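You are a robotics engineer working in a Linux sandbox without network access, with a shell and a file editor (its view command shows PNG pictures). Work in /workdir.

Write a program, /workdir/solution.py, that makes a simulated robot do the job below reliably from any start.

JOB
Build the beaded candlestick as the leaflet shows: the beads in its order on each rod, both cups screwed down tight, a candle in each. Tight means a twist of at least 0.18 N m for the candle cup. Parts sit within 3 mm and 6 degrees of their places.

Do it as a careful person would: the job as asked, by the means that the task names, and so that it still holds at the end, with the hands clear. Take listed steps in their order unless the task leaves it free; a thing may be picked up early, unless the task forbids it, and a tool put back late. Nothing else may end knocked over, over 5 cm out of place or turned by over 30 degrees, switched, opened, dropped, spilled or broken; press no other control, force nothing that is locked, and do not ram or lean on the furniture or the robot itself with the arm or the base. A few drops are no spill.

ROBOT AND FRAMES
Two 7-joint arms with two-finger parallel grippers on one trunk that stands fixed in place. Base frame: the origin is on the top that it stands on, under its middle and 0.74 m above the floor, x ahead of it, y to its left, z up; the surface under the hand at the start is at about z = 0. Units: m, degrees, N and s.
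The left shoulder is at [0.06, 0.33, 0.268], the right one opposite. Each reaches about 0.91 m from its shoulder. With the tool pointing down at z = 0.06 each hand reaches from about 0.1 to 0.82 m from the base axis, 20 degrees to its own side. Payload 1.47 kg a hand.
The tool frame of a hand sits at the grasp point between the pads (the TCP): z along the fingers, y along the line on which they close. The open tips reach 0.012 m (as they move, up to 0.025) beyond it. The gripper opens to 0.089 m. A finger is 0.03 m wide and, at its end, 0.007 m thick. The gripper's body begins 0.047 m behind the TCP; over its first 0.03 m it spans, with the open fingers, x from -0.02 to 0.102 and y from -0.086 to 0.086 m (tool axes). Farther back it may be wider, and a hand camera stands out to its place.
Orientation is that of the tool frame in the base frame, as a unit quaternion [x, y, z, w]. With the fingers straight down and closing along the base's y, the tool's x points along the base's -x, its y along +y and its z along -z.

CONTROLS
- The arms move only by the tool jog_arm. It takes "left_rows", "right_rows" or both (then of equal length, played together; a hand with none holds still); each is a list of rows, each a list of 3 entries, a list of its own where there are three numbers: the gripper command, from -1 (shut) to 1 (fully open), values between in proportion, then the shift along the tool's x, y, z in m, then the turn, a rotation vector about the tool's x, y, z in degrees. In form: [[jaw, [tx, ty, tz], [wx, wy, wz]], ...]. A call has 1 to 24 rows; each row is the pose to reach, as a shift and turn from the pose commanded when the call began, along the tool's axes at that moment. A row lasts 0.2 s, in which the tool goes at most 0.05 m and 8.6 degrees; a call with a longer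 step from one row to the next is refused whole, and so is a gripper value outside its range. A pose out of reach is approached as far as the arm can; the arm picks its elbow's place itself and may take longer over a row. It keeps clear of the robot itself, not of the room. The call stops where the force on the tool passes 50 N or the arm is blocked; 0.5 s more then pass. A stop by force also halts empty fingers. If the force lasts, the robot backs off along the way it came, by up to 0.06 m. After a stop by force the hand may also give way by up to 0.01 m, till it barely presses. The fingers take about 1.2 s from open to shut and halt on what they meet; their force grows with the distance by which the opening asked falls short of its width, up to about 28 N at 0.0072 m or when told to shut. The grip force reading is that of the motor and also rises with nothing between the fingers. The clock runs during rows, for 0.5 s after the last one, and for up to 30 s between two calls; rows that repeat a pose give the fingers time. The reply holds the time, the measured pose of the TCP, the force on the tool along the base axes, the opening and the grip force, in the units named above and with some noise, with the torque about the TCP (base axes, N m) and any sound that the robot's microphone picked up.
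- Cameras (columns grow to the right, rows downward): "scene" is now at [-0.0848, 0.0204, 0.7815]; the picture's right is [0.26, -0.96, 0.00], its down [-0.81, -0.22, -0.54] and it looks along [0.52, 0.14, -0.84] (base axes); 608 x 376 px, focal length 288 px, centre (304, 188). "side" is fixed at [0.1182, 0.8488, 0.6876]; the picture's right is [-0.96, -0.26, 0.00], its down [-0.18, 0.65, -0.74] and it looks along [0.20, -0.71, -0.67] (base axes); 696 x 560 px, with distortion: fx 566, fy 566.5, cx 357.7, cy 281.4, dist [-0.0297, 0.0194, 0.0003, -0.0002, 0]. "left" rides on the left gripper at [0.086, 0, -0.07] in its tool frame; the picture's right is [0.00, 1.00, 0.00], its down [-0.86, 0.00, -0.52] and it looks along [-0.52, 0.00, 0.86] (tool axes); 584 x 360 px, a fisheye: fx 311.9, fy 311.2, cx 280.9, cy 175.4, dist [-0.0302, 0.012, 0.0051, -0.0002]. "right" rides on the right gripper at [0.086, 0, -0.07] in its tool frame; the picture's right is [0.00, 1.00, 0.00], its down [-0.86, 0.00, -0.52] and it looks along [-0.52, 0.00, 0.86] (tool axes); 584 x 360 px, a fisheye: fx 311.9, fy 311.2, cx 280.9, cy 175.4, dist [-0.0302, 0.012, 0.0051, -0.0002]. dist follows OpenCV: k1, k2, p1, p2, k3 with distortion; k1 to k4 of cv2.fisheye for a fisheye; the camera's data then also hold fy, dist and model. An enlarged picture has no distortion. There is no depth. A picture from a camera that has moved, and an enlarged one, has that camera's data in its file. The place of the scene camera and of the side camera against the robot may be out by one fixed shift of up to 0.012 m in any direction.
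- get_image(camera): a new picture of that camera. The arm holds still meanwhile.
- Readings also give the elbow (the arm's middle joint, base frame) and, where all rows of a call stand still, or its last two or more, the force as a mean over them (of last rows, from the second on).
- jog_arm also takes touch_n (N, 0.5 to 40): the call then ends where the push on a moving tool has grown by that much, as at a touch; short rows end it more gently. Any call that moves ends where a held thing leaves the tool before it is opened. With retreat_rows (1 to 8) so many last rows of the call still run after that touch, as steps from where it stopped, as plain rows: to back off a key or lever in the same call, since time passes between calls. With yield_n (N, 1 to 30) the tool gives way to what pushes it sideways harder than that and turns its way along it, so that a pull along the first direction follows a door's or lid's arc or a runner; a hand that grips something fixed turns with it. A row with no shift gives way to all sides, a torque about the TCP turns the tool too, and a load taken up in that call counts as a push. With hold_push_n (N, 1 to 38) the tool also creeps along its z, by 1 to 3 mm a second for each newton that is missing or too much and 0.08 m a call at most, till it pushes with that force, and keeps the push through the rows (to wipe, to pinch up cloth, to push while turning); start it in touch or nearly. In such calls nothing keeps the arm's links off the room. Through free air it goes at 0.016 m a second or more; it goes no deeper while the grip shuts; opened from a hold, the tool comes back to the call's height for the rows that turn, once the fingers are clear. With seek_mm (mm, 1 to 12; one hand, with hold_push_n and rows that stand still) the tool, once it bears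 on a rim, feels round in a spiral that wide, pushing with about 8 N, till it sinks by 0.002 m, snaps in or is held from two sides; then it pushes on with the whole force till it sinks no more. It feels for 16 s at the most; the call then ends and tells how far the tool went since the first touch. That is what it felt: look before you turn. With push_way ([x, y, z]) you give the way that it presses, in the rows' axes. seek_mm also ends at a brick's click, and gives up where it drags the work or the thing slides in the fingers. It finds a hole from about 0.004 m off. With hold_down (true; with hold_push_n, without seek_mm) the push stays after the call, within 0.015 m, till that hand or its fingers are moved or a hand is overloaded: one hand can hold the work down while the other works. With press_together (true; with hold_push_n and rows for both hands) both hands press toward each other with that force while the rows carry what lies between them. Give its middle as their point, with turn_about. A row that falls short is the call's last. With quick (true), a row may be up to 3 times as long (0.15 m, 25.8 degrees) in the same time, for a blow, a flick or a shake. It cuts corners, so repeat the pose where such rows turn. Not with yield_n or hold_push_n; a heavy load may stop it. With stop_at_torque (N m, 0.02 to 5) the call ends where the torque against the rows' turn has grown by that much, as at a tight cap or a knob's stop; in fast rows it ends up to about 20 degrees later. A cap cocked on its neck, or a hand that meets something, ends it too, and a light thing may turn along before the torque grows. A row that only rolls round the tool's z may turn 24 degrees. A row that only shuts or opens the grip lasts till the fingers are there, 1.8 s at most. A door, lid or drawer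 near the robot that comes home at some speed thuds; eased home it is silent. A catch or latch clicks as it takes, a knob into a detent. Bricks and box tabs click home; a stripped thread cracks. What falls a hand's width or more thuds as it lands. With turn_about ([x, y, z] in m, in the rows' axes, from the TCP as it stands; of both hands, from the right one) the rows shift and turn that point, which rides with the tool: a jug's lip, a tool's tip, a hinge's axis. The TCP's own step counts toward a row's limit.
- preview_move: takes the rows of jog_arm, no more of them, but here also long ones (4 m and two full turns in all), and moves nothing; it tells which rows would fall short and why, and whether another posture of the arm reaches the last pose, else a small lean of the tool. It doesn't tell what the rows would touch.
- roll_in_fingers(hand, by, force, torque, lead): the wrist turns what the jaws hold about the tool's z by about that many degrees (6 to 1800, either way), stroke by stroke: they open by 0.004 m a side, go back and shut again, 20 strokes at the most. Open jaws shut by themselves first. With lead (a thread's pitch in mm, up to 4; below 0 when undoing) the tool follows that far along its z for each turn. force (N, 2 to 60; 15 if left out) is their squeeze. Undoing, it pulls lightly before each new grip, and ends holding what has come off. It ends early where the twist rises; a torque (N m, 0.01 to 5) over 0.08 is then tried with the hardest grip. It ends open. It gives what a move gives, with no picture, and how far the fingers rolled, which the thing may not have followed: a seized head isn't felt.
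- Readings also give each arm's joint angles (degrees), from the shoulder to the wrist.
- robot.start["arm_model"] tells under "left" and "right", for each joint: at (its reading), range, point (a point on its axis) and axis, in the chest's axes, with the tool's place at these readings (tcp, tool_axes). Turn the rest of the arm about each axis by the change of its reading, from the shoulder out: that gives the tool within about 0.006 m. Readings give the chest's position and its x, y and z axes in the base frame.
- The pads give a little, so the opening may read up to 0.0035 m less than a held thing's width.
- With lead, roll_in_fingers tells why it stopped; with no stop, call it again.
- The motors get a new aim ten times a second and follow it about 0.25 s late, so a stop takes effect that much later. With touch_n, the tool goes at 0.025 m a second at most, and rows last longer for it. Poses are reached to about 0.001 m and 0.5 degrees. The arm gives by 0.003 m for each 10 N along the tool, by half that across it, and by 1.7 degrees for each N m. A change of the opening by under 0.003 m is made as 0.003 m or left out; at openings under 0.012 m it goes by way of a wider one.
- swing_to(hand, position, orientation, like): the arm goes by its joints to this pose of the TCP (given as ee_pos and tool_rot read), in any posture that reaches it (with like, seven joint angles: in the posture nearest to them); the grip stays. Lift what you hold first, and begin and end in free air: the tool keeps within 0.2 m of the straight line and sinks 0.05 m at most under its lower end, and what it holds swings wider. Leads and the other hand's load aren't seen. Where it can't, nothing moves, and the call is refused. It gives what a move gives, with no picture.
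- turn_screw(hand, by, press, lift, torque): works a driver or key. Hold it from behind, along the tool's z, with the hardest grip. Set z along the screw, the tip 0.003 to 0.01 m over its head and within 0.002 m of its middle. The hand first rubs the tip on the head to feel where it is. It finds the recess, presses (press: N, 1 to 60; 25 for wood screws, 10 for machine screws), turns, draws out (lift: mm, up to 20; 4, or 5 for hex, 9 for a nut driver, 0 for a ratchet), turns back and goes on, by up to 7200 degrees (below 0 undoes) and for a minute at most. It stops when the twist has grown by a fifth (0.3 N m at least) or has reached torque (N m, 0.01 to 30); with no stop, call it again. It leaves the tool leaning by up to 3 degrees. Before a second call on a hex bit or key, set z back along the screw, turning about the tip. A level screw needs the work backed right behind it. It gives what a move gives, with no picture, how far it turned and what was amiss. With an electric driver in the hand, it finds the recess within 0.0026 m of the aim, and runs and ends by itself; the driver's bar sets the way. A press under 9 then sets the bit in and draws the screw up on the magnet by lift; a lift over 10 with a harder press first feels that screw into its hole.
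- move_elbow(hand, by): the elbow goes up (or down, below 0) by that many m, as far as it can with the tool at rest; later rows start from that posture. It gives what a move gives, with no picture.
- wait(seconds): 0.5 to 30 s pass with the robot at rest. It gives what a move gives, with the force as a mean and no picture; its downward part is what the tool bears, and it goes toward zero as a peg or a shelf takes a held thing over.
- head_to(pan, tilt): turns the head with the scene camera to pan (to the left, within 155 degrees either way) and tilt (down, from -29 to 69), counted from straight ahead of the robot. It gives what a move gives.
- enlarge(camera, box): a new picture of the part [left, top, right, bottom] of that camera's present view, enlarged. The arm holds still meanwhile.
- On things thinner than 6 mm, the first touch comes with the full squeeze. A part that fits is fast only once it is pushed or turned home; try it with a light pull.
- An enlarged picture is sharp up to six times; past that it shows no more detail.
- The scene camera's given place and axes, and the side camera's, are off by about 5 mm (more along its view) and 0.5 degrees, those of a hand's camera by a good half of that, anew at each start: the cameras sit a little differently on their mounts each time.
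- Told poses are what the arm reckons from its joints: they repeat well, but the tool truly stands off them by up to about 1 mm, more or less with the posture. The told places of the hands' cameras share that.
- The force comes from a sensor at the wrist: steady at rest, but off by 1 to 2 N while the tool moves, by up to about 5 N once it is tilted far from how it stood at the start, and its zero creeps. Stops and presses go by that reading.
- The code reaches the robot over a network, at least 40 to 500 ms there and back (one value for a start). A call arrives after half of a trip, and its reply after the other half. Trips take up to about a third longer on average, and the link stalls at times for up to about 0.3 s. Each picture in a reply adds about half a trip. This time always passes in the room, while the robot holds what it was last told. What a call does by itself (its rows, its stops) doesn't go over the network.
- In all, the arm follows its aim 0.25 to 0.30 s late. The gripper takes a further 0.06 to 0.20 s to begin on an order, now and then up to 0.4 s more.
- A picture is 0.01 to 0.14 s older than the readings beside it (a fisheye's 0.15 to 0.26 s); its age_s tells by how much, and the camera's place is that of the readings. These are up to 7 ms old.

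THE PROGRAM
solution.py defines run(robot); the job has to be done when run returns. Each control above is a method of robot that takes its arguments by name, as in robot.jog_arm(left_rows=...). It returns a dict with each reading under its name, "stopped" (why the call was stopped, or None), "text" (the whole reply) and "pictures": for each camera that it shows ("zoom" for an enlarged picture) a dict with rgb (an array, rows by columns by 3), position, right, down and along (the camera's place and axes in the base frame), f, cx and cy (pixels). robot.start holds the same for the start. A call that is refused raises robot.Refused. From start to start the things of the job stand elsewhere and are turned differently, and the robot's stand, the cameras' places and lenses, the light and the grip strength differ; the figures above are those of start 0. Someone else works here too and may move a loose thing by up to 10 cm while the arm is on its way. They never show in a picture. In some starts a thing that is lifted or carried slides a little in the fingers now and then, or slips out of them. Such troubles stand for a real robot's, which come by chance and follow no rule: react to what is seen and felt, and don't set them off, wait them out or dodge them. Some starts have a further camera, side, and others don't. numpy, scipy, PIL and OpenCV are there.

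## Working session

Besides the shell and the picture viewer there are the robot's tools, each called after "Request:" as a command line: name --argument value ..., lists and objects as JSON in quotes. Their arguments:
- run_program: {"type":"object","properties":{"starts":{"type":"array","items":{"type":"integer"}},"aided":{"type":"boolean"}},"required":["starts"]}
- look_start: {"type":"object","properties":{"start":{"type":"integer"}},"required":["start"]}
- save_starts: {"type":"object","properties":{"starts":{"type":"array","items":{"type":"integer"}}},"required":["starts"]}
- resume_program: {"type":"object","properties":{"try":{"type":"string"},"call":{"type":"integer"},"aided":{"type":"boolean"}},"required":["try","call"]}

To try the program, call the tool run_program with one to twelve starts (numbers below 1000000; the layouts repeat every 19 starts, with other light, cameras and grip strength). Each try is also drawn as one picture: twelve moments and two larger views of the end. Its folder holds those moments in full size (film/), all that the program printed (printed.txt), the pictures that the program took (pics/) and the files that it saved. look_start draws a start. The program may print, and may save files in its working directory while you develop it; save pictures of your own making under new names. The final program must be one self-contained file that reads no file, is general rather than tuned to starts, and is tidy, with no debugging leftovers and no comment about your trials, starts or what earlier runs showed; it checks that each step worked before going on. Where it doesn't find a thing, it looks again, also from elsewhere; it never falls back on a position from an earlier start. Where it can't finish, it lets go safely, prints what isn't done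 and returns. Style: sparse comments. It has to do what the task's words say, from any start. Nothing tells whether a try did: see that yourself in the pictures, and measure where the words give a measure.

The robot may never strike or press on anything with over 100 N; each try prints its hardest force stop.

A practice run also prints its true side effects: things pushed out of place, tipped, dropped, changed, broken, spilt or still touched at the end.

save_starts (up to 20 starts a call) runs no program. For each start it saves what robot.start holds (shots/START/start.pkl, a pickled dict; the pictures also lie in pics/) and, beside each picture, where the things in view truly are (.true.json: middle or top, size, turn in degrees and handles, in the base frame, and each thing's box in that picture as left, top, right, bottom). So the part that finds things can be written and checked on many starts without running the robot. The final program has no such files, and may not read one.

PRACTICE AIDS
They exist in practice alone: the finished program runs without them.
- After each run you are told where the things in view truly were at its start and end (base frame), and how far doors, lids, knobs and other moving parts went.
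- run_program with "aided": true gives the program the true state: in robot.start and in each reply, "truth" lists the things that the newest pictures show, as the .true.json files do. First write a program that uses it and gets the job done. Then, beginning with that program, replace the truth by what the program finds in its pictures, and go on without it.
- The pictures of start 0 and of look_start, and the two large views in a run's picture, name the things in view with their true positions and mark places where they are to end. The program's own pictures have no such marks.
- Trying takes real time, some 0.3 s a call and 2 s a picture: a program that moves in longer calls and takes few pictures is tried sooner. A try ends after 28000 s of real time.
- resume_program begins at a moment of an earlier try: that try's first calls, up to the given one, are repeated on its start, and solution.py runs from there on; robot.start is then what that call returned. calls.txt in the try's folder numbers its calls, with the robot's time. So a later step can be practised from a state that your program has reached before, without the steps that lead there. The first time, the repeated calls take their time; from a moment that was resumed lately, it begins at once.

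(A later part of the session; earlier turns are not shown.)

```bash
cd /workdir && sed -n 1,420p src/70_job.py
```

```text
# ---------------------------------------------------------------- the job

STATIONS = {"left": (0.62, 0.52, 0.42, 0.32, 0.22, 0.12), "right": (0.02, -0.08, -0.18, -0.28, -0.36)}
TILES = ([85, 0, 290, 205], [272, 0, 477, 205])
TIGHT_TWIST, ASKED_TWIST = 0.22, 0.3


class Lost(Trouble):
    """Something isn't where it was last seen."""


class Job:
    def __init__(self, robot):
        self.rig, self.world = Rig(robot), None
        self.held, self.calibrated = dict.fromkeys(HANDS), set()

    # getting about

    def space(self, hand, things=None, other_arm=None):
        return Space(hand, self.world.room, self.world.slabs, self.world.things() if things is None else things,
                     self.rig.balls(other(hand)) if other_arm is None else other_arm)

    def spaces(self, but=None, spare=0.0):
        """Each arm's free space while the other one rests, and under None that of a hand alone."""
        things = self.world.things(but)
        spaces = {hand: self.space(hand, things, whole_arm_balls(other(hand), REST[other(hand)], FULL_OPEN) + (0, 0, 0, spare))
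                  for hand in HANDS}
        return {**spaces, None: self.space("left", things, np.zeros((0, 4)))}

    def boxes(self, hand):
        return self.held[hand].boxes if self.held[hand] else hand_boxes(self.rig.width(hand))

    def near(self):
        return {hand: self.rig.joints(hand) for hand in HANDS}

    def swing(self, hand, q):
        self.rig.swing(self.space(hand), self.world.headroom(), q, self.boxes(hand))

    def go(self, hand, poses):
        """Swings to the best of some (place, axes, cost)."""
        space, boxes, options = self.space(hand), self.boxes(hand), []
        for p, R, extra in poses:
            if space.hand_gap(np.array([p]), R, boxes)[0] > 0.01:
                q, cost = ranked_postures(space, p, R, boxes, self.rig.joints(hand))
                options += list(zip(cost[:1] + extra, q))
        for _, q in sorted(options, key=lambda option: option[0])[:4]:
            with suppress(Trouble):
                return self.swing(hand, q)
        raise Trouble(f"the {hand} hand finds no way")

    def park(self, hand):
        if np.abs(self.rig.joints(hand) - REST[hand]).max() > 0.15:
            try:
                self.swing(hand, REST[hand])
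            except Trouble:
                self.swing(hand, REST[hand])

    def is_clear(self, space, waypoints, R):
        """Whether hand and arm get through straight moves from here."""
        hand, boxes = space.hand, self.boxes(space.hand)
        q, (at, R0) = self.rig.joints(hand), self.rig.aim[hand]
        ends = np.array([at, waypoints[-1]])
        tight = np.maximum(space.hand_gap(ends, np.array([R0, R]), boxes), (-1, 0)) - 0.001
        for p in waypoints:
            line = np.linspace(at, p, int(np.linalg.norm(p - at) / 0.008) + 2)[1:]
            need = (tight + 0.1 * np.maximum(np.linalg.norm(line[:, None] - ends, axis=2) - 0.015, 0)).min(1)
            if (space.hand_gap(line, R, boxes) < np.minimum(need, 0.007)).any():
                return False
            at, (q, share) = p, follow_line(space, q, p, R, boxes)
            if share < 1:
                return False
        return True

    def way_to(self, space, p, R):
        """Waypoints to a place nearby, straight or over what is between; or None."""
        at = self.rig.aim[space.hand][0]
        arches = [[np.r_[at[:2], z], np.r_[p[:2], z], p] for z in max(at[2], p[2]) + np.array([0, 0.04, 0.1])]
        return next((way for way in [[p]] + arches if self.is_clear(space, way, R)), None)

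    def feel_along(self, hand, way, R, touch_n=6):
        for p in way:
            stop = self.rig.line(hand, p, R, touch_n=touch_n)
            self.check_hold(hand)
            if stop:
                raise (Trouble if stop == FELL_SHORT else Lost)(f"the {hand} hand was stopped: {stop}")

    def travel(self, approach, places, R):
        """Takes a hand to the first of the places that it has a way to, if need be by its approach's posture."""
        hand = approach.hand
        for afresh in (False, True):
            if afresh:
                self.rise(hand)
                self.swing(hand, approach.q)
            for p in places:
                way = self.way_to(self.space(hand), p, R)
                if way:
                    return self.feel_along(hand, way, R)
        raise Trouble("no clear line for the hand")

    def rise(self, hand):
        """Lifts a hand till it is above the rods, or as far as it gets: straight up, or aslant away from the robot."""
        (p, R), boxes, space = self.rig.aim[hand], self.boxes(hand), self.space(hand)
        height = self.world.stand.top + 0.02 - p[2] - (box_corners(boxes) @ R[2]).min()
        if height < 0.005:
            return
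        first, ways = p + min(0.012, height) * UP, []
        q = follow_line(space, self.rig.joints(hand), first, R, boxes)[0]
        for slant in (0, 0.4, 1, 2):
            line = first + np.outer(np.arange(0, max(p[2] + height - first[2], 0) + 0.005, 0.005), away_from_robot(p, slant))
            gap = space.hand_gap(line, R, boxes, 0.01)
            last = line[np.cumprod(gap > min(gap[0] - 0.002, 0.003)).sum() - 1]
            last = first + follow_line(space, q, last, R, boxes)[1] * (last - first)
            ways.append((last[2] - 0.01 * slant, [first, last] if slant else [last]))
        for place in max(ways, key=lambda way: way[0])[1]:
            stop = self.rig.line(hand, place, touch_n=12)
            self.check_hold(hand)
            if stop and stop != FELL_SHORT:
                raise Lost(f"the {hand} hand caught on something")

    def check_hold(self, hand):
        hold = self.held[hand]
        if hold and ("left the tool" in str(self.rig.state.get("stopped"))
                     or self.rig.width(hand) < 0.6 * min(2 * hold.kind.radius, hold.kind.height)):
            self.held[hand] = None
            raise Lost(f"the {hold.kind.name} slipped out of the fingers")

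    # looking

    def peek(self, hand, bases, R, targets, before=()):
        """Moves to where the targets show, near one of the bases and away from earlier views, and takes a picture."""
        ring = np.vstack([(0, 0, 0), circles([(r, 0) for r in (0.02, 0.033, 0.046, 0.06, 0.075)], 12)[0]])
        places, hold, space = (np.array(bases)[:, None] + ring).reshape(-1, 3), self.held[hand], self.space(hand)
        balls = hold.balls if hold else ()
        cost = 8 * np.linalg.norm(places - bases[0], axis=1) - 4 * visible_share(places, R, self.boxes(hand), balls, targets)
        for view in before:
            middle = targets.mean(0)
            cost += 0.08 * np.maximum(20 - angle_between(unit(places + R @ MOUNT_AT - middle), unit(view.at - middle)), 0)
        cost[space.hand_gap(places, R, self.boxes(hand)) < 0.007] = np.inf
        for i in np.argsort(cost)[:min(30, np.isfinite(cost).sum())]:
            way = self.way_to(space, places[i], R)
            if way:
                self.feel_along(hand, way, R)
                p, R = self.rig.pose(hand)
                shown = targets.mean(0) + 0.01 * CORNERS + (targets - targets.mean(0))[:, None]
                return self.rig.look(hand, np.vstack([shown.reshape(-1, 3)] + ([p + hold.hull @ R.T] if hold else [])))
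        raise Trouble("no place to look from")

    def side_view(self, hand, at, yaw):
        """A picture of a place from above the rods, looking roughly toward a yaw."""
        self.park(other(hand))
        drop, poses = self.world.stand.top + 0.12 - at[2], []
        for turn, tilt in product(range(-60, 60, 20), (10, 0)):
            R = tool_down(yaw + turn, tilt)
            sight = R @ MOUNT_AXES[2]
            poses.append((at + sight * drop / sight[2] - R @ MOUNT_AT, R, 0.01 * abs(turn)))
        self.go(hand, poses)
        return self.rig.look(hand, at + 0.045 * CORNERS)

    def read_room(self):
        views = []
        for pan, tilt in ((8, 60), (-10, 52), (25, 52)):
            self.rig.call("head_to", pan=pan, tilt=tilt)
            views.append(self.rig.enlarge("scene", [60, 40, 548, 342]))
            side = side_wall(views)
            back = side and back_wall(views, side)
            if back:
                leaflet = find_leaflet(views, np.array([back - 0.235, side + 0.687, 0]), (0.07, 0.11), 0.004)
                return Room(side + 0.015, back, *leaflet)
        raise Trouble("the walls weren't found")

    def measure_wall(self):
        """The right elbow works close to the side wall, so the right hand has a closer look at it."""
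        room = self.world.room
        self.go("right", [((0.33, -0.28, 0.42) - R @ MOUNT_AT, R, abs(turn) * 0.03) for turn in range(-30, 31, 15)
                          for R in [tool_down(turn - 90, -16)]])
        wall = side_wall([self.rig.enlarge("right", [90, 0, 470, 200])])
        if wall and abs(wall - room.side_wall) < 0.05:
            room.side_wall = wall + 0.003

    def calibrate(self, hand):
        rig, views = self.rig, []
        for opening, sides in ((FULL_OPEN, (1, -1)), (0.03, (0,))):
            width = rig.grip(hand, opening)
            p, R = rig.pose(hand)
            for side in sides:
                middle = (0, side * (width / 2 + 0.003), tip_reach(width) - 0.016)
                views.append(rig.look(hand, p + (middle + CORNERS * (0.013, 0.022, 0.013)) @ R.T))
        offset, share = mount_error(views)
        if share > 0.3:
            rig.offset[hand] = offset
            self.calibrated.add(hand)

    def tiles(self, hand, sway):
        """Pictures of one hand's half of the table from above."""
        views = []
        for i, y in enumerate(STATIONS[hand]):
            camera = np.array([0.31 + 0.05 * (-1) ** (i + sway), y + 0.02 * math.sin(2 * sway), 0.38])
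            with suppress(Trouble):
                self.go(hand, [(camera - R @ MOUNT_AT, R, abs(turn) * 0.03) for yaw, turn in product((90, -90), range(-30, 31, 15))
                               for R in [tool_down(yaw + turn, -16)]])
                if hand not in self.calibrated:
                    self.calibrate(hand)
                if not self.held[hand] and self.rig.opening[hand] < FULL_OPEN:
                    self.rig.grip(hand, FULL_OPEN)
                views += [self.rig.enlarge(hand, box) for box in TILES]
        if not views:
            raise Trouble(f"the {hand} hand can't look at the table")
        self.rig.grey[hand] = table_tone(views)
        for view in views:
            view.grey = np.r_[np.median(tones(view.rgb[::8, ::8])[..., 0]), self.rig.grey[hand][1:]]
        return [view.without(1.15 * self.held[hand].hull) for view in views] if self.held[hand] else views

    def survey(self):
        world, room, views = self.world, self.world.room, []
        for hand in HANDS:
            self.park(other(hand))
            views += self.tiles(hand, world.surveys)
        self.park("right")
        room.leaflet, room.leaflet_yaw = find_leaflet(views, room.leaflet, (0.03, 0.03), 0.003)
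        for view in views:
            view.hide_room(room)
        world.read(views, [hold.kind for hold in self.held.values() if hold])
        world.surveys += 1

    # taking parts

    def choose(self, parts, rod):
        """The grasp and approach for one of the parts, fit for putting it on the rod unless that is None."""
        stand = self.world.stand
        placer = None if rod is None else Placer(stand, rod, self.spaces(spare=0.006), self.near(), 0.002)
        styles, found = [(stand.top + 0.025, 0.5, FINGER_PLAY, 0.001), (0.11, 1.2, FINGER_PLAY, 0.001),
                         (0.11, 0, 0.0025, -0.0015), (0.08, 1.2, 0.0025, -0.0015)], []
        for style in styles:
            found += filter(None, [choose_grasp(parts, self.spaces, self.near(), Style(placer, *style))])
            if found and not found[-1][0].part.failed:
                break
        return min(found, key=lambda best: best[0].cost, default=None)

    def pick(self, grasp, down):
        rig, world, hand, part = self.rig, self.world, down.hand, grasp.part
        kind, style = part.kind, grasp.style
        self.park(other(hand))
        rig.grip(hand, grasp.widths[1] + 2 * style.play)
        self.swing(hand, down.q)
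        views, targets = [], part.at + kind.hull[::5] @ frame_on(part.axis).T
        for _ in range(2):
            views.append(self.peek(hand, grasp.p + np.outer((0.055, 0.085, 0.12, 0.17), grasp.lift), grasp.R, targets, views))
        seen = locate_closely(part, views, world.slabs)
        note("seen", kind.name, seen.at, seen.axis, "d", (seen.at - part.at) * 1000, "edges %.2f colour %.2f" % (seen.edges, seen.colour))
        if seen.score < 0.3:
            world.vacant.append(part)
            raise Lost(f"the {kind.name} isn't where it was")
        # A small shift is the survey's own error, which the neighbours share.
        close = np.linalg.norm((seen.at - part.at)[:2]) < 0.004
        shifted = settled(seen, world.slabs, np.r_[(part if close else seen).at[:2], seen.at[2]])
        shift = np.clip(seen.at - shifted.at, (-1, -1, -0.001), (1, 1, 0.0003))
        shifted.failed, shifted.seen_closely = part.failed, True
        world.parts[world.parts.index(part)] = shifted
        space = self.spaces(shifted)[None]
        alike = [option for option in grasp_options(shifted, space, style._replace(least=min(0, style.least)))
                 if np.trace(option.R.T @ grasp.R) > 2.88]
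        if style.placer:
            alike = [option for option in alike if option.hold.axis @ grasp.hold.axis > 0.999
                     and abs((option.hold.at - grasp.hold.at) @ grasp.hold.axis) < 0.008 and style.placer.deepest(option.hold)]
        alike = with_clearance(alike, space)
        if not alike:
            if not part.seen_closely:
                shifted.failed = list(part.failed)
            raise Trouble(f"the {kind.name} lies otherwise than it seemed")
        grasp = min(alike, key=lambda option: option.cost + 60 * np.linalg.norm(option.hold.at - grasp.hold.at)
                    + 3 - np.trace(option.R.T @ grasp.R))
        (least, most), p, R = grasp.widths, grasp.p + shift, grasp.R
        if abs(rig.opening[hand] - most - 2 * style.play) > 0.001:
            rig.grip(hand, most + 2 * style.play)
        self.travel(down, p + np.outer((0.05, 0.08, down.high[2] - down.low[2]), grasp.lift), R)
        rig.line(hand, p, touch_n=5)
        note("down", (rig.pose(hand)[0] - p) * 1000, rig.force(hand), "hold", grasp.hold.at, grasp.hold.axis)
        if rig.pose(hand)[0][2] > p[2] + 0.002:
            raise Trouble(f"the fingers didn't get round the {kind.name}")
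        width = rig.grip(hand, 0)
        note("grip", width, rig.force(hand))
        if not least - 0.0025 < width < most + 0.0025:
            rig.grip(hand, max(most, width) + 2 * style.play)
            raise Lost(f"the fingers missed the {kind.name}")
        p, R = rig.pose(hand)
        self.held[hand] = Hold(kind, (seen.at - p) @ R * (1, 0, 1), grasp.hold.axis, 3.0 if seen.axis[2] == 1 else 10.0)
        world.parts.remove(shifted)
        self.rise(hand)

    def set_down(self, hand):
        """Puts the held part on a free spot of the table, as near upright as the hand gets it."""
        rig, world, hold = self.rig, self.world, self.held[hand]
        space, spots = self.space(hand), TABLE[48:180:8, ::8].reshape(-1, 3)
        spots = spots[np.linalg.norm(spots - SHOULDER[hand] * (1, 1, 0), axis=1) < 0.55]
        room = np.minimum.reduce([ball_gaps(as_balls(spots, 0)[:, None], np.vstack([space.things[::3], TRUNK_BALLS])),
                                  world.room.gap(spots)] + [slab.outside(spots) for slab in world.slabs])
        spots = spots[np.argsort(-np.minimum(room, 0.08) + 0.1 * np.abs(spots - (0.33, 0.1, 0)).sum(1))[:6]]
        turns = [tool_down(0, tilt) for tilt in sorted(range(-70, 71, 5), key=abs)]
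        ups = [(R @ hold.axis)[2] for R in turns]
        tilts = np.degrees(np.arccos(np.clip(np.abs(ups) if hold.kind.is_bead else ups, -1, 1)))
        unsteady = tilts if hold.kind is DISH else np.minimum(tilts, np.abs(tilts - 90) + 6)
        for k, spot, yaw in product(np.argsort(unsteady.round(), kind="stable"), spots, np.radians(np.arange(0, 360, 30))):
            R = about(2, yaw) @ turns[k]
            low = spot - R @ hold.at + hold.kind.depth_below(R @ hold.axis) * UP
            low[2] = max(low[2], -(box_corners(hold.releasing) @ R[2]).min())
            if space.hand_gap(low + np.outer((0.001, 0.05, 0.1, 0.2), UP), R, hold.releasing, 0.01).min() > 0.008:
                down = approach(space, low, R, (world.stand.top + 0.025) * UP, hold.boxes, rig.joints(hand))
                if down:
                    self.swing(hand, down.q)
                    rig.line(hand, low + 0.006 * UP, touch_n=4)
                    rig.line(hand, low, speed=0.01, touch_n=3)
                    self.let_go(hand)
                    return
        raise Trouble("no room to put the part down")

    def let_go(self, hand):
        self.rig.grip(hand, max(self.rig.width(hand), 2 * self.held[hand].kind.radius) + 2 * FINGER_PLAY)
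        self.held[hand] = None
        self.rise(hand)

    def in_the_way(self, wanted):
        """The fewest near neighbours without which one of the wanted parts could be taken, the last of them first."""
        everything = self.world.parts
        apart = {part: min(np.linalg.norm(part.at - other.at) for other in wanted) for part in everything if part not in wanted}
        near = [part for part in sorted(apart, key=apart.get) if apart[part] < 0.13][:5]
        try:
            for count in range(1, len(near) + 1):
                self.world.parts = [part for part in everything if part not in near[:count]]
                if self.choose(wanted, None):
                    return near[:count][::-1]
        finally:
            self.world.parts = everything
        return []

    def shift_board(self, part):
        """Slides a board a little way off a part at its edge, by a bare peg."""
        rig, world, shut, spaces = self.rig, self.world, hand_boxes(0), self.spaces()
        k = np.argmin([board.outside(part.at) for board in world.boards])
        board = world.boards[k]
        if abs(board.outside(part.at)) > 0.03 or world.board_shifts[k] == 2:
            return
        local = board.local(part.at)
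        edge = np.argmax(np.abs(local) - board.half)
        way = -np.sign(local[edge]) * about(2, board.yaw)[:, edge]
        pegs = sorted(world.on_board(k, PEGS), key=lambda peg: np.linalg.norm(np.cross(peg - part.at, way)) - 0.2 * peg @ way)
        for peg, yaw, hand in product(pegs, range(0, 360, 90), HANDS):
            R = tool_down(math.degrees(board.yaw) + yaw)
            p = peg + (tip_reach(0) + 0.0025) * UP - (0.007 + (box_corners(shut)[:16] @ (way @ R)).max()) * way
            end = p + 0.028 * way
            places = np.vstack([np.linspace(p, p + 0.2 * UP, 12), end + 0.03 * UP])
            down = (spaces[hand].hand_gap(places, R, shut, 0.01).min() > 0.003
                    and approach(spaces[hand], p, R, (world.stand.top + 0.025) * UP, shut, rig.joints(hand)))
            if down:
                self.park(other(hand))
                rig.grip(hand, 0)
                self.swing(hand, down.q)
                self.feel_along(hand, [p], R)
                world.board_shifts[k] += 1
                part.failed.clear()
                stop = rig.line(hand, end, speed=0.02, touch_n=12)
                note("shift", peg, stop, rig.force(hand))
                rig.line(hand, rig.aim[hand][0] - 0.003 * way)
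                raise Lost("a board was moved to get at a part")

    def fetch(self, kind, rod):
        """Takes a part of a kind; or moves one, or what is in its way, to where it can be taken."""
        parts = [part for part in self.world.parts if part.kind is kind]
        if not parts:
            raise Lost(f"no {kind.name} is to be seen")
        best = self.choose(parts, rod)
        if not best or best[0].cost > 3:
            rough = self.choose(parts, None)
            best = rough if rough and (not best or rough[0].cost < best[0].cost - 1.5) else best
        best = best or next(filter(None, (self.choose([part], None) for part in self.in_the_way(parts))), None)
        for part in parts:
            if not best or part is best[0].part and len(part.failed) > 2:
                self.shift_board(part)
        if not best:
            raise Lost(f"no {kind.name} can be gripped")
        grasp, down = best
        note("grasp", kind.name, down.hand, "at", grasp.part.at, grasp.part.axis, "cost %.2f" % grasp.cost, "z", grasp.R[:, 2], bool(grasp.style.placer))
        try:
            self.pick(grasp, down)
        except Trouble:
            grasp.part.failed.append((grasp.R, grasp.lift))
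            raise
        if not grasp.style.placer:
            self.set_down(down.hand)
            raise Lost(f"a {grasp.part.kind.name} was moved to get at it")

    # putting parts on

    def aim_at(self, hand, rod, onto):
        """Looks at the rod's mouth and at the held part; returns how far above its nominal height the mouth is likely to be."""
        stand, hold = self.world.stand, self.held[hand]
        shape, at = stand.landmark(rod)
        targets = at + shape.hull[::3] + 0.003 * unit(shape.hull[::3] * (1, 1, 0))
        tried, views, misses = [], [], 0
        while len(tried) < 5:
            low, before = (stand.top + 0.005 - stand.mouth(rod)[2]) * bool(views), hold.bottom
            tried.append(self.peek(hand, onto.high - np.outer((low, low / 2, -0.02), UP), onto.R, targets, tried))
            hold.at, hold.axis, share = locate_held(hold, tried[-1:])
            view = tried[-1].without(hold.at + 1.05 * (hold.hull - hold.at))
            seen = locate_upright(shape, views + [view], at, 0.009)
            note("aim", "hold", hold.at * 1000, hold.axis, "%.2f" % share, "mouth", seen.at, (seen.at - at) * 1000, "%.2f" % seen.share)
            if seen.share > 0.3:
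                views, fit, misses = views + [view], seen, 0
                if len(views) > 1 and share > 0.25 and np.linalg.norm(hold.bottom - before) < 0.0012:
                    break
            elif (misses := misses + 1) > 1:
                raise Lost("the rod isn't where it was")
        if share < 0.25:
            raise Trouble(f"the {hold.kind.name} doesn't show well in the fingers")
        stand.tips[rod][:2] = fit.at[:2]
        return 0.3 * (fit.at[2] - at[2])

    def put_on(self, hand, rod):
        rig, stand, hold = self.rig, self.world.stand, self.held[hand]
```

```bash
cd /workdir && sed -n 420,730p src/70_job.py
```

```text
        rig, stand, hold = self.rig, self.world.stand, self.held[hand]
        kind = hold.kind
        self.park(other(hand))
        onto = Placer(stand, rod, self.spaces(), self.near()).plan(hand, hold)
        if not onto:
            hold.failures += 9
            raise Trouble(f"the {kind.name} can't go on as it is held")
        stand.tried.append(onto)
        self.swing(hand, onto.q)
        higher = self.aim_at(hand, rod, onto)
        if angle_between(onto.R @ hold.axis, UP) > 15:
            raise Trouble(f"the {kind.name} has turned in the fingers")
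        R, placer = turn_between(onto.R @ hold.axis, UP) @ onto.R, Placer(stand, rod, self.spaces(), self.near())
        self.travel(onto, placer.tcp(hold, R, placer.mouth[2] + np.array([0.02, 0.03, 0.045])), R)
        lowest = placer.lowest(hand, hold, rig.joints(hand), R, (rig.aim[hand][0] + R @ hold.bottom)[2])
        if lowest is None:
            raise Trouble(f"the {kind.name} can't be lowered as it is held")
        self.thread(hand, placer, R, lowest, higher)
        stand.stacks[rod].append(kind)
        stand.tried.clear()
        self.let_go(hand)
        self.confirm(hand, rod)

    def thread(self, hand, placer, R, lowest, higher):
        """Feels the held part into the mouth below it and lowers it."""
        rig, hold = self.rig, self.held[hand]
        kind, top, trim, free = hold.kind, placer.mouth[2], higher * UP, rig.force(hand)
        entered = 0.0018 if kind is CUP else 0.0045
        deep_enough = max(entered, top - placer.heights(kind)[0] - 0.006)

        def lower(z, **options):
            stop = rig.line(hand, placer.tcp(hold, R, z) + trim, R, **options)
            self.check_hold(hand)
            p, turned = rig.pose(hand)
            off = placer.mouth + higher * UP - (p + turned @ hold.bottom)
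            if stop == FELL_SHORT and off[2] < deep_enough and rig.force(hand)[2] < free[2] + 2.5:
                raise Trouble(f"the arm can't bring the {kind.name} down")
            return stop, off

        trim[:2] += lower(top + 0.009, speed=0.05, touch_n=5)[1][:2]
        free = rig.force(hand)
        for force in (4.5, 4.5, 7) if kind is CUP else (7, 10, 13):
            stop, off = lower(max(top - 0.008, lowest), speed=0.01, touch_n=force)
            push, touch, sight = rig.force(hand) - free, rig.pose(hand)[0], unit(hold.at - MOUNT_AT)
            note("enter", bool(stop), off * 1000, push)
            if off[2] > entered:
                break
            if off[2] < -0.001 and (R @ sight)[2] < -0.4:
                # An early touch shows that the part is farther along the camera's sight than was thought.
                farther = sight * off[2] / (R @ sight)[2]
                hold.at, hold.taken = hold.at + farther, (hold.taken[0] + farther, hold.taken[1])
            else:
                # Leaning on the mouth's chamfer tells which way its middle lies.
                lower(top - off[2] - 0.003, speed=0.01)
                note("lean", rig.force(hand) - free)
                trim[:2] += np.clip(0.0006 * (rig.force(hand) - free)[:2], -0.001, 0.001)
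            if kind is CUP and self.thread_takes(hand, touch, free):
                break
            rig.line(hand, touch + 0.005 * UP, R)
            lower(top + 0.004, speed=0.05)
        else:
            raise Trouble(f"the {kind.name} didn't go on")
        if kind is CUP:
            return
        for _ in range(3):
            if np.linalg.norm(push[:2]) > 1.2:
                trim[:2] += 0.0007 * unit(push[:2])
            stop, off = lower(lowest, touch_n=6)
            push = rig.force(hand) - free
            note("lower", bool(stop), off * 1000, push, "fall %.3f" % (top + higher - off[2] - placer.seat))
            if not stop or top - off[2] < lowest + 0.005:
                break
        if off[2] < deep_enough:
            raise Trouble(f"the {kind.name} stuck near the mouth")

    def thread_takes(self, hand, touch, free):
        """Turns the held cup a little under a push; a light pull then tells whether it is on the thread."""
        rig, R, turn = self.rig, self.rig.aim[hand][1], about(2, -0.07)
        turned = touch + (R - turn @ R) @ self.held[hand].at
        rig.line(hand, touch - 0.003 * UP, speed=0.01)
        for rise in (-0.003, 0.0025):
            rig.line(hand, turned + rise * UP, turn @ R, speed=0.01)
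        pull = free[2] - rig.force(hand)[2]
        note("pull", pull)
        rig.line(hand, turned)
        return pull > 2

    def confirm(self, hand, rod):
        """Sees that the newest part sits on its rod; in doubt, looks from other sides and for the base."""
        stand, (p, R), views = self.world.stand, self.rig.aim[hand], []
        for attempt in range(8):
            if attempt == 5:
                self.survey()
            part = stand.parts(rod)[-1]
            targets = part.at + part.kind.hull[::5]
            with suppress(Trouble):
                if attempt < 2:
                    views.append(self.peek(hand, p + np.outer((0, 0.03), UP), R, targets, views))
                else:
                    views = [self.side_view(hand, part.at, 120 * attempt)]
                if sits_at(part, views):
                    return
        raise Lost(f"the {stand.stacks[rod].pop().name} didn't stay on")

    def recover(self, trouble, attempt):
        note("TROUBLE", trouble)
        lost = isinstance(trouble, Lost) or attempt % 3 == 2
        for hand in HANDS:
            try:
                self.rise(hand)
                self.check_hold(hand)
            except Lost:
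                lost = True
        for hand, hold in self.held.items():
            if hold:
                hold.failures += 1
                if hold.failures > 3:
                    self.set_down(hand)
                    lost = True
        if lost:
            self.survey()

    def persist(self, step):
        """Runs a step till it works, looking again after each trouble."""
        for attempt in range(15):
            try:
                return step()
            except Trouble as trouble:
                reason = trouble
            with suppress(Trouble):
                self.recover(reason, attempt)
        raise reason

    def add(self, rod):
        """Brings the next part of the leaflet onto a rod."""
        stack = self.world.stand.stacks[rod]
        kind, count = (LEAFLET_ORDER[rod] + (CANDLE,))[len(stack)], len(stack)

        def step():
            for hand, hold in self.held.items():
                if hold and hold.kind is not kind:
                    self.set_down(hand)
                    raise Lost("a part was put down")
            if len(stack) == count:
                if not any(self.held.values()):
                    self.fetch(kind, rod)
                self.put_on(next(hand for hand in HANDS if self.held[hand]), rod)
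            if kind is CUP:
                self.tighten(rod)

        self.persist(step)

    # screwing the cups down

    def plan_screwing(self, rod):
        """The approaches of the hand that turns the cup and of the one that holds the base down."""
        stand, shut = self.world.stand, hand_boxes(0)
        cup, plate, rise = stand.parts(rod)[-1], stand.plate, stand.top + 0.025
        low, boxes = cup.at + 0.024 * UP, hand_boxes(2 * CUP.radius + 0.012)
        sweep = as_balls(low + circles([(0.085, 0.076), (0.04, 0.06), (0.04, 0.12)], 16)[0], 0.035)
        things, corners, presses = self.world.things(), box_corners(shut)[:16], []
        spots = list(product((-0.012, 0, 0.012), (0.028, -0.028))) + list(product((0.081, -0.081), (0.018, 0, -0.018)))
        for (x, y), yaw, tilt, roll in product(spots, range(0, 360, 30), (30, 42, 54), range(0, 360, 90)):
            R = tool_down(math.degrees(plate.yaw) + yaw, tilt) @ about(2, math.radians(roll))
            tips = corners @ R.T
            p = plate.world((x, y), plate.top) - tips[tips[:, 2] < tips[:, 2].min() + 0.002].mean(0)
            presses.append((p, R))
        space = self.space("left", np.vstack([things, sweep]), np.zeros((0, 4)))
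        p, R = (np.array(column) for column in zip(*presses))
        gap = np.min([space.hand_gap(p + 0.012 * UP - back * R[:, :, 2], R, shut, 0.01) for back in (0, 0.03, 0.07, 0.12)], 0)
        presses = [presses[i] for i in np.argsort(-gap)[:(gap > 0.008).sum()]]
        best, best_cost = None, np.inf
        for hand, space in list(self.spaces(spare=0.006).items())[:2]:
            overs = [approach(space, low, R, 0.07 * UP, boxes, self.rig.joints(hand)) for R in map(tool_down, range(0, 360, 30))
                     if space.hand_gap(low + np.outer((0.05, 0.07), UP), R, boxes).min() > 0.007]
            overs = [over._replace(cost=over.cost + 0.3 * abs(over.q[6]) + stand.reluctance(hand, over.R)) for over in overs if over]
            if not overs:
                continue
            over, helper = min(overs, key=lambda over: over.cost), other(hand)
            arm = whole_arm_balls(hand, over.q, 0.04) + (0, 0, 0, 0.015)
            space, found = self.space(helper, things, np.vstack([arm, arm - (0, 0, 0.07, 0), sweep])), 0
            for p, R in presses:
                high = p + 0.012 * UP - 0.16 * R[:, 2]
                if found < 12 and space.hand_gap(np.linspace(p + 0.012 * UP, high, 6), R, shut, 0.01).min() > 0.008:
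                    press = approach(space, p, R, high - p, shut, self.rig.joints(helper))
                    found += bool(press)
                    cost = over.cost + press.cost + stand.reluctance(helper, R) if press else np.inf
                    if cost < best_cost:
                        best, best_cost = (over, press), cost
        if not best:
            raise Trouble("the hands can't both get at the candlestick")
        return best

    def twist(self, hand):
        """Turns the cup on with the hardest grip, in small steps, and returns the greatest twist that it stood."""
        rig = self.rig
        opening = rig.opening[hand]
        if abs(rig.grip(hand, 0) - 2 * CUP.radius) > 0.003:
            rig.grip(hand, opening)
            raise Lost("the cup isn't between the fingers")
        before, twists = rig.twist(hand), [0.0]
        while len(twists) < 18 and twists[-1] < ASKED_TWIST:
            rig.call("jog_arm", **{hand + "_rows": [[-1, [0, 0, 0], [0, 0, 0.7]]] * 2})
            twists.append(rig.twist(hand) - before)
        note("twist", np.round(twists, 2))
        rig.grip(hand, opening)
        rig.aim[hand] = rig.pose(hand)
        return max(twists)

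    def screw(self, hand, rod):
        """Rolls the cup down its thread till it is tight."""
        rig, stand = self.rig, self.world.stand
        for _ in range(8):
            reply = rig.call("roll_in_fingers", hand=hand, by=1080, lead=1, torque=ASKED_TWIST, force=15)
            rig.aim[hand], rig.opening[hand] = rig.pose(hand), rig.width(hand)
            stand.turned[rod] += abs(reply.get("fingers rolled", 0))
            note("rolled", reply.get("fingers rolled"), stand.turned[rod], reply["stopped"], rig.pose(hand)[0], rig.force(other(hand)))
            if reply["stopped"] and self.twist(hand) > TIGHT_TWIST:
                stand.tight[rod] = True
                stand.tried.clear()
                return
            if stand.turned[rod] > 2 * THREAD_DEGREES:
                break
        raise Trouble("the cup didn't get tight")

    def find_cup(self, views, rod):
        """The fit of the cup on a rod, however far down its thread it is."""
        at = self.world.stand.parts(rod)[-1].at
        return max((locate_upright(CUP, views, at + lift * UP, 0.009) for lift in (0, -0.0025, 0.0025)), key=lambda fit: fit.share)

    def tighten(self, rod):
        rig, stand = self.rig, self.world.stand
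        over, press = self.plan_screwing(rod)
        hand, helper = over.hand, press.hand
        stand.tried += [over, press]
        note("screw", hand, np.degrees(over.q), "press", press.low, press.R[:, 2], np.degrees(press.q))
        self.park(helper)
        rig.grip(hand, 2 * CUP.radius + 0.012)
        self.swing(hand, over.q)
        cup, views = stand.parts(rod)[-1], []
        for _ in range(2):
            views.append(self.peek(hand, over.low + np.outer((0.05, 0.08), UP), over.R, cup.at + CUP.hull[::5], views))
        fit = self.find_cup(views, rod)
        note("cup", (fit.at - cup.at) * 1000, "%.2f" % fit.share)
        if fit.share < 0.3:
            raise Lost("the cup isn't where it was")
        stand.tips[rod][:2] = fit.at[:2]
        self.travel(over, [over.low + fit.at - cup.at + 0.05 * UP], over.R)
        rig.grip(helper, 0)
        self.swing(helper, press.q)
        try:
            self.feel_along(helper, [press.low + 0.012 * UP], press.R)
            if not rig.line(helper, press.low - 0.006 * UP, speed=0.01, touch_n=3):
                raise Lost("the base isn't under the finger")
            rig.call("jog_arm", **{helper + "_rows": [[-1, [0, 0, 0], [0, 0, 0]]] * 8},
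                     hold_push_n=15, hold_down=True, push_way=(-press.R[2]).tolist())
            rig.aim[helper] = rig.pose(helper)
            note("pressing", rig.pose(helper)[0] - press.low, rig.force(helper))
            last = locate_upright(CUP, [rig.look(hand, fit.at + 1.3 * CUP.hull)], fit.at, 0.004)
            note("cup again", (last.at - fit.at) * 1000, "%.2f" % last.share)
            self.feel_along(hand, [over.low + (last.at if last.share > 0.3 else fit.at) - cup.at], over.R)
            self.screw(hand, rod)
        finally:
            rig.line(hand, rig.aim[hand][0] + 0.04 * UP, touch_n=12)
            rig.line(helper, rig.aim[helper][0] + 0.012 * UP)
            rig.line(helper, press.high, press.R, touch_n=12)
            self.rise(helper)

    def build(self):
        self.world = World(self.read_room())
        with suppress(Trouble):
            self.park("right")
            self.measure_wall()
        self.persist(self.survey)
        for step in range(len(LEAFLET_ORDER[TALL])):
            for rod in (TALL, SHORT):
                if step < len(LEAFLET_ORDER[rod]):
                    self.add(rod)
        for rod in (SHORT, TALL):
            self.add(rod)

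    def finish(self):
        for hand in HANDS:
            with suppress(Trouble):
                self.rise(hand)
                if self.held[hand]:
                    self.set_down(hand)
                self.park(hand)

    def report(self):
        for rod, name in enumerate(ROD_NAMES):
            stand = self.world.stand if self.world else Stand()
            missing = [kind.name for kind in (LEAFLET_ORDER[rod] + (CANDLE,))[len(stand.stacks[rod]):]]
            if CUP in stand.stacks[rod] and not stand.tight[rod]:
                missing.insert(0, "tightening the cup")
            print(f"{name} rod: " + ("not done: " + ", ".join(missing) if missing else "done"))


def run(robot):
    job = Job(robot)
    try:
        job.build()
    except Trouble as trouble:
        print("Stopped:", trouble)
    if job.world:
        job.finish()
    job.report()
```

```bash
cd /workdir && cat src/50_rig.py src/55_world.py
```

```text
# ---------------------------------------------------------------- moving and looking

HANDS = ("left", "right")
FELL_SHORT = "the arm fell short"


class Trouble(Exception):
    """A step didn't work; the caller looks again and tries another way."""


def other(hand):
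    return HANDS[hand == "left"]


class Rig:
    """The robot, with the poses and openings that it was last told."""

    def __init__(self, robot):
        self.robot, self.state = robot, robot.start
        self.aim = {hand: self.pose(hand) for hand in HANDS}
        self.opening = {hand: self.width(hand) for hand in HANDS}
        self.offset = {camera: np.zeros(6) for camera in HANDS + ("scene",)}
        self.grey, self.rng = {}, np.random.default_rng(0)

    def call(self, name, **arguments):
        try:
            reply = getattr(self.robot, name)(**arguments)
        except self.robot.Refused as refusal:
            raise Trouble(f"{name} was refused: {refusal}") from None
        if "left_ee_pos" in reply:
            self.state = reply
        return reply

    def pose(self, hand):
        return np.array(self.state[hand + "_ee_pos"]), Rotation.from_quat(self.state[hand + "_tool_rot"]).as_matrix()

    def joints(self, hand):
        return np.radians(self.state[hand + "_joint angles"])

    def width(self, hand):
        return self.state[hand + "_gripper_width"]

    def force(self, hand):
        return np.array(self.state[hand + "_contact_force"])

    def twist(self, hand):
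        return self.state[hand + "_wrist_torque"][2]

    def balls(self, hand):
        return whole_arm_balls(hand, self.joints(hand), self.width(hand))

    def jaw(self, hand):
        return float(np.clip(2 * self.opening[hand] / FULL_OPEN - 1, -1, 1))

    def grip(self, hand, opening):
        self.opening[hand] = min(opening, FULL_OPEN)
        self.call("jog_arm", **{hand + "_rows": [[self.jaw(hand), [0, 0, 0], [0, 0, 0]]] * 2})
        return self.width(hand)

    def line(self, hand, p, R=None, speed=0.15, **options):
        """A straight move of the tool; returns why it was stopped, or None."""
        R = self.aim[hand][1] if R is None else R
        while True:
            p0, R0 = self.aim[hand]
            shift, turn = R0.T @ (p - p0), Rotation.from_matrix(R0.T @ R).as_rotvec(degrees=True)
            count = int(max(np.linalg.norm(shift) / (0.2 * speed), np.linalg.norm(turn) / 7.5)) + 1
            shares = [min(i / count, 1) for i in range(1, min(count + 1, 24) + 1)]
            rows = [[self.jaw(hand), (shift * s).tolist(), (turn * s).tolist()] for s in shares]
            reply = self.call("jog_arm", **{hand + "_rows": rows}, **options)
            share = shares[-1]
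            self.aim[hand] = p0 + share * (p - p0), R0 @ Rotation.from_rotvec(turn * share, degrees=True).as_matrix()
            missed = np.linalg.norm(self.pose(hand)[0] - self.aim[hand][0]) > 0.005
            if reply["stopped"] or missed:
                self.aim[hand] = self.pose(hand)
                return reply["stopped"] or FELL_SHORT
            if share == 1:
                return None

    def swing(self, space, headroom, goal, boxes):
        hand = space.hand
        route = joint_route(space, headroom, self.joints(hand), goal, boxes, self.rng)
        if route is None:
            raise Trouble("no clear way for the arm")
        legs = list(zip(route, route[1:]))
        while legs:
            a, b = legs.pop(0)
            origins, axes = link_frames(hand, np.linspace(a, b, 9))
            tcp, R, halves = origins[6], axes[6][-1], [(a, (a + b) / 2), ((a + b) / 2, b)]
            bow = np.linalg.norm(tcp - np.linspace(tcp[0], tcp[-1], 9), axis=1).max()
            sag = tcp[[0, -1], 2].min() - tcp[:, 2].min()
            # Long legs that turn a held thing over may be taken by a detour, which doesn't mind the room.
            tumble = angle_between(axes[6][:, 2], axes[6][0, 2]).max() * (self.opening[hand] == 0)
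            if bow > 0.08 or sag > 0.02 or tumble > 30:
                legs[:0] = halves
                continue
            try:
                stop = self.call("swing_to", hand=hand, position=tcp[-1].tolist(), like=np.degrees(b).tolist(),
                                 orientation=Rotation.from_matrix(R).as_quat().tolist())["stopped"]
                self.aim[hand] = tcp[-1], R
            except Trouble:
                if np.abs(b - a).max() > 0.3:
                    legs[:0] = halves
                    continue
                stop = self.line(hand, tcp[-1], R)
            elbows = link_frames(hand, np.array([b, self.joints(hand)]))[0][2]
            if stop or np.linalg.norm(elbows[0] - elbows[1]) > 0.04 or abs(self.joints(hand)[5] - b[5]) > 0.3:
                self.aim[hand] = self.pose(hand)
                raise Trouble(f"the swing went astray: {stop}")

    def enlarge(self, camera, box):
        reply = self.call("enlarge", camera=camera, box=[int(round(edge)) for edge in box])
        view = View(reply["pictures"]["zoom"], self.offset[camera])
        view.camera, view.grey = camera, self.grey.get(camera, view.grey)
        view.hide_balls(TRUNK_BALLS - (0, 0, 0, 0.003))
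        for hand in HANDS:
            view.hide_balls(self.balls(hand)[:(BALL_LINK <= 4).sum() if hand == camera else None])
        if camera in HANDS:
            view.width = self.width(camera)
            view.hide_hand(view.width)
        return view

    def look(self, hand, points):
        """An enlarged picture that takes in the points."""
        p, R = self.pose(hand)
        pixels = fisheye_pixel((points - p) @ R)
        half = max(np.ptp(pixels, axis=0).max() / 2 + 12, 48)
        middle = np.clip((pixels.min(0) + pixels.max(0)) / 2, 12, np.subtract(FISHEYE_SIZE, 12))
        return self.enlarge(hand, np.r_[np.maximum(middle - half, 0), np.minimum(middle + half, FISHEYE_SIZE)])


def fisheye_pixel(local):
    """Where points of the tool's frame show in the hand's camera."""
    c = (local - MOUNT_AT) @ MOUNT_AXES.T
    angle = np.arctan2(np.hypot(c[..., :1], c[..., 1:2]), c[..., 2:])
    return (281, 175) + 312 * angle * (1 - 0.025 * angle ** 2) * unit(c[..., :2])


# ---------------------------------------------------------------- what stands on the table

TALL, SHORT = 0, 1
ROD_NAMES = ("tall", "short")
LEAFLET_ORDER = ((SPACER, ROUND, DISC, BARREL, DISC, ROUND, SMALL, SPACER, DISH, CUP),
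                 (SPACER, BARREL, DISC, SMALL, ROUND, SPACER, DISH, CUP))
TIP_HEIGHTS, FIRST_SEAT, CUP_ENTRY, THREAD_DEGREES = (0.172, 0.136), 0.017, 0.002, 2100
PEGS = list(product((-0.06, 0, 0.06), (-0.1, -0.043, 0.014))) + [(0.008, 0.088), (-0.058, 0.088)]
RING = (0.066, 0.088)


class Stand:
    """The base plate with its two rods and what is on them."""

    def __init__(self):
        self.stacks, self.tips = ([], []), []
        self.turned, self.tight, self.tried = [0, 0], [False, False], []

    def reluctance(self, hand, R):
        """What a hand's pose at the candlestick costs for being like those already tried in this step."""
        return sum(0.8 + 4 * (np.trace(R.T @ before.R) > 2.6) for before in self.tried if before.hand == hand)

    def stand_on(self, plate, way):
        self.tips = [plate.world((way * x, 0), z) for x, z in zip((0.05, -0.05), TIP_HEIGHTS)]

    @property
    def plate(self):
        along = self.tips[TALL] - self.tips[SHORT]
        return Slab(np.mean(self.tips, 0)[:2], math.atan2(along[1], along[0]), PLATE_HALF, PLATE_TOP)

    def seats(self, rod):
        """The height of each part's bottom, and of the next one's."""
        seats = [FIRST_SEAT]
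        for kind in self.stacks[rod]:
            if kind is CUP and not self.tight[rod]:
                seats[-1] = np.interp(self.turned[rod], (0, THREAD_DEGREES), (TIP_HEIGHTS[rod] - CUP_ENTRY, seats[-1]))
            seats.append(seats[-1] + {DISH: 0.005, CUP: 0.015}.get(kind, kind.height))
        return seats

    def parts(self, rod):
        return [Part(kind, np.r_[self.tips[rod][:2], seat - kind.bottom], UP)
                for kind, seat in zip(self.stacks[rod], self.seats(rod))]

    def mouth(self, rod):
        """Where the next part's bottom enters: the rod's tip or the cup's rim."""
        if CUP in self.stacks[rod]:
            return self.parts(rod)[self.stacks[rod].index(CUP)].at + CUP.top * UP
        return self.tips[rod]

    def landmark(self, rod):
        """The shape by which the mouth is found, and its place."""
        if CUP in self.stacks[rod]:
            return CUP, self.mouth(rod) - CUP.top * UP
        bare = TIP_HEIGHTS[rod] - self.seats(rod)[-1]
        return next(end for end in ROD_ENDS if -end.bottom < bare), self.tips[rod]

    def balls(self, rod):
        tip = self.tips[rod]
        shaft = np.linspace(tip - 0.003 * UP, tip * (1, 1, 0), 50)
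        collar = tip * (1, 1, 0) + circles((0.011, FIRST_SEAT), 16)[0]
        return np.vstack([as_balls(shaft, 0.003), as_balls(collar, 0)] + [part.balls for part in self.parts(rod)])

    @property
    def top(self):
        return max([TIP_HEIGHTS[TALL]] + [part.at[2] + part.kind.top for rod in (TALL, SHORT) for part in self.parts(rod)[-1:]])

    def support(self, views):
        """How well the pictures show the rods' ends and the uppermost parts where they are thought to be."""
        shifts, total = grid(0.004, 0.001), 0.0
        for rod in (TALL, SHORT):
            for shape, at in [self.landmark(rod)] + [(part.kind, part.at) for part in self.parts(rod)[-1:]]:
                total += pose_scores(shape, views, at + shifts, UP + 0 * shifts, 0.0006)[1].max()
        return total


class World:
    def __init__(self, room):
        self.room, self.stand, self.boards, self.parts, self.surveys = room, Stand(), [], [], 0
        self.vacant, self.board_shifts = [], [0, 0]

    @property
    def slabs(self):
        return self.boards + ([self.stand.plate] if self.stand.tips else [])

    def on_board(self, k, spots):
        return self.boards[k].world(np.multiply(spots, (1, 1 if k else -1)), BOARD_TOP)

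    def things(self, but=None):
        """Balls round everything on the table."""
        balls = [part.balls for part in self.parts if part is not but]
        balls += [as_balls(slab.rim(0.005)[0] - 0.003 * UP, 0) for slab in self.slabs]
        ring = circles([(0.017, 0.016), (0.012, 0.016), (0.017, 0.008)], 22)[0]
        for k in range(len(self.boards)):
            balls += [as_balls(self.on_board(k, PEGS) + 0.004 * UP, 0.0025), as_balls(self.on_board(k, RING) + ring, 0.0005)]
        balls += [self.stand.balls(rod) for rod in range(len(self.stand.tips))]
        return np.vstack(balls + [np.zeros((0, 4))])

    def headroom(self):
        """Large balls over wherever the rods may be, to keep the swings above them."""
        middle = self.stand.plate.middle if self.stand.tips else (0.3, 0.13)
        return as_balls(grid(0.1, 0.05) + np.r_[middle, self.stand.top - 0.055], 0.055)

    def read(self, views, held):
        """Finds the boards, the base and the loose parts."""
        self.boards = sorted(slab_guesses(views, BOARD_HALF, BOARD_TOP, [], 2), key=lambda board: board.middle[1])
        options = []
        for plate, way in product(slab_guesses(views, PLATE_HALF, PLATE_TOP, self.boards, 2), (1, -1)):
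            self.stand.stand_on(plate, way)
            options.append((self.stand.support(views) + 2 * plate.score, self.stand.tips))
        self.stand.tips = max(options, key=lambda option: option[0])[1]
        free = self.room.gap(TABLE) > 0.005
        for foot in ((0, 0, 0), *SHOULDER.values()):
            free &= np.linalg.norm((TABLE - foot)[..., :2], axis=-1) > 0.066
        for rod, tip in enumerate(self.stand.tips):
            free &= np.linalg.norm((TABLE - tip)[..., :2], axis=-1) > 0.018
            for view, part in product(views, self.stand.parts(rod)):
                view.hide(part.at + 1.1 * part.kind.hull)
        used = self.stand.stacks[TALL] + self.stand.stacks[SHORT] + held
        wanted = {kind: kind.count - used.count(kind) for kind in KINDS}
        before, self.parts = self.parts, find_parts(views, self.slabs, free, wanted, self.vacant)
        for (i, part), old in product(enumerate(self.parts), before):
            apart = np.linalg.norm(part.at - old.at)
            if apart < 0.003 and old.seen_closely and old.kind is part.kind:
                self.parts[i] = old
            elif apart < 0.01:
                part.failed = old.failed
```

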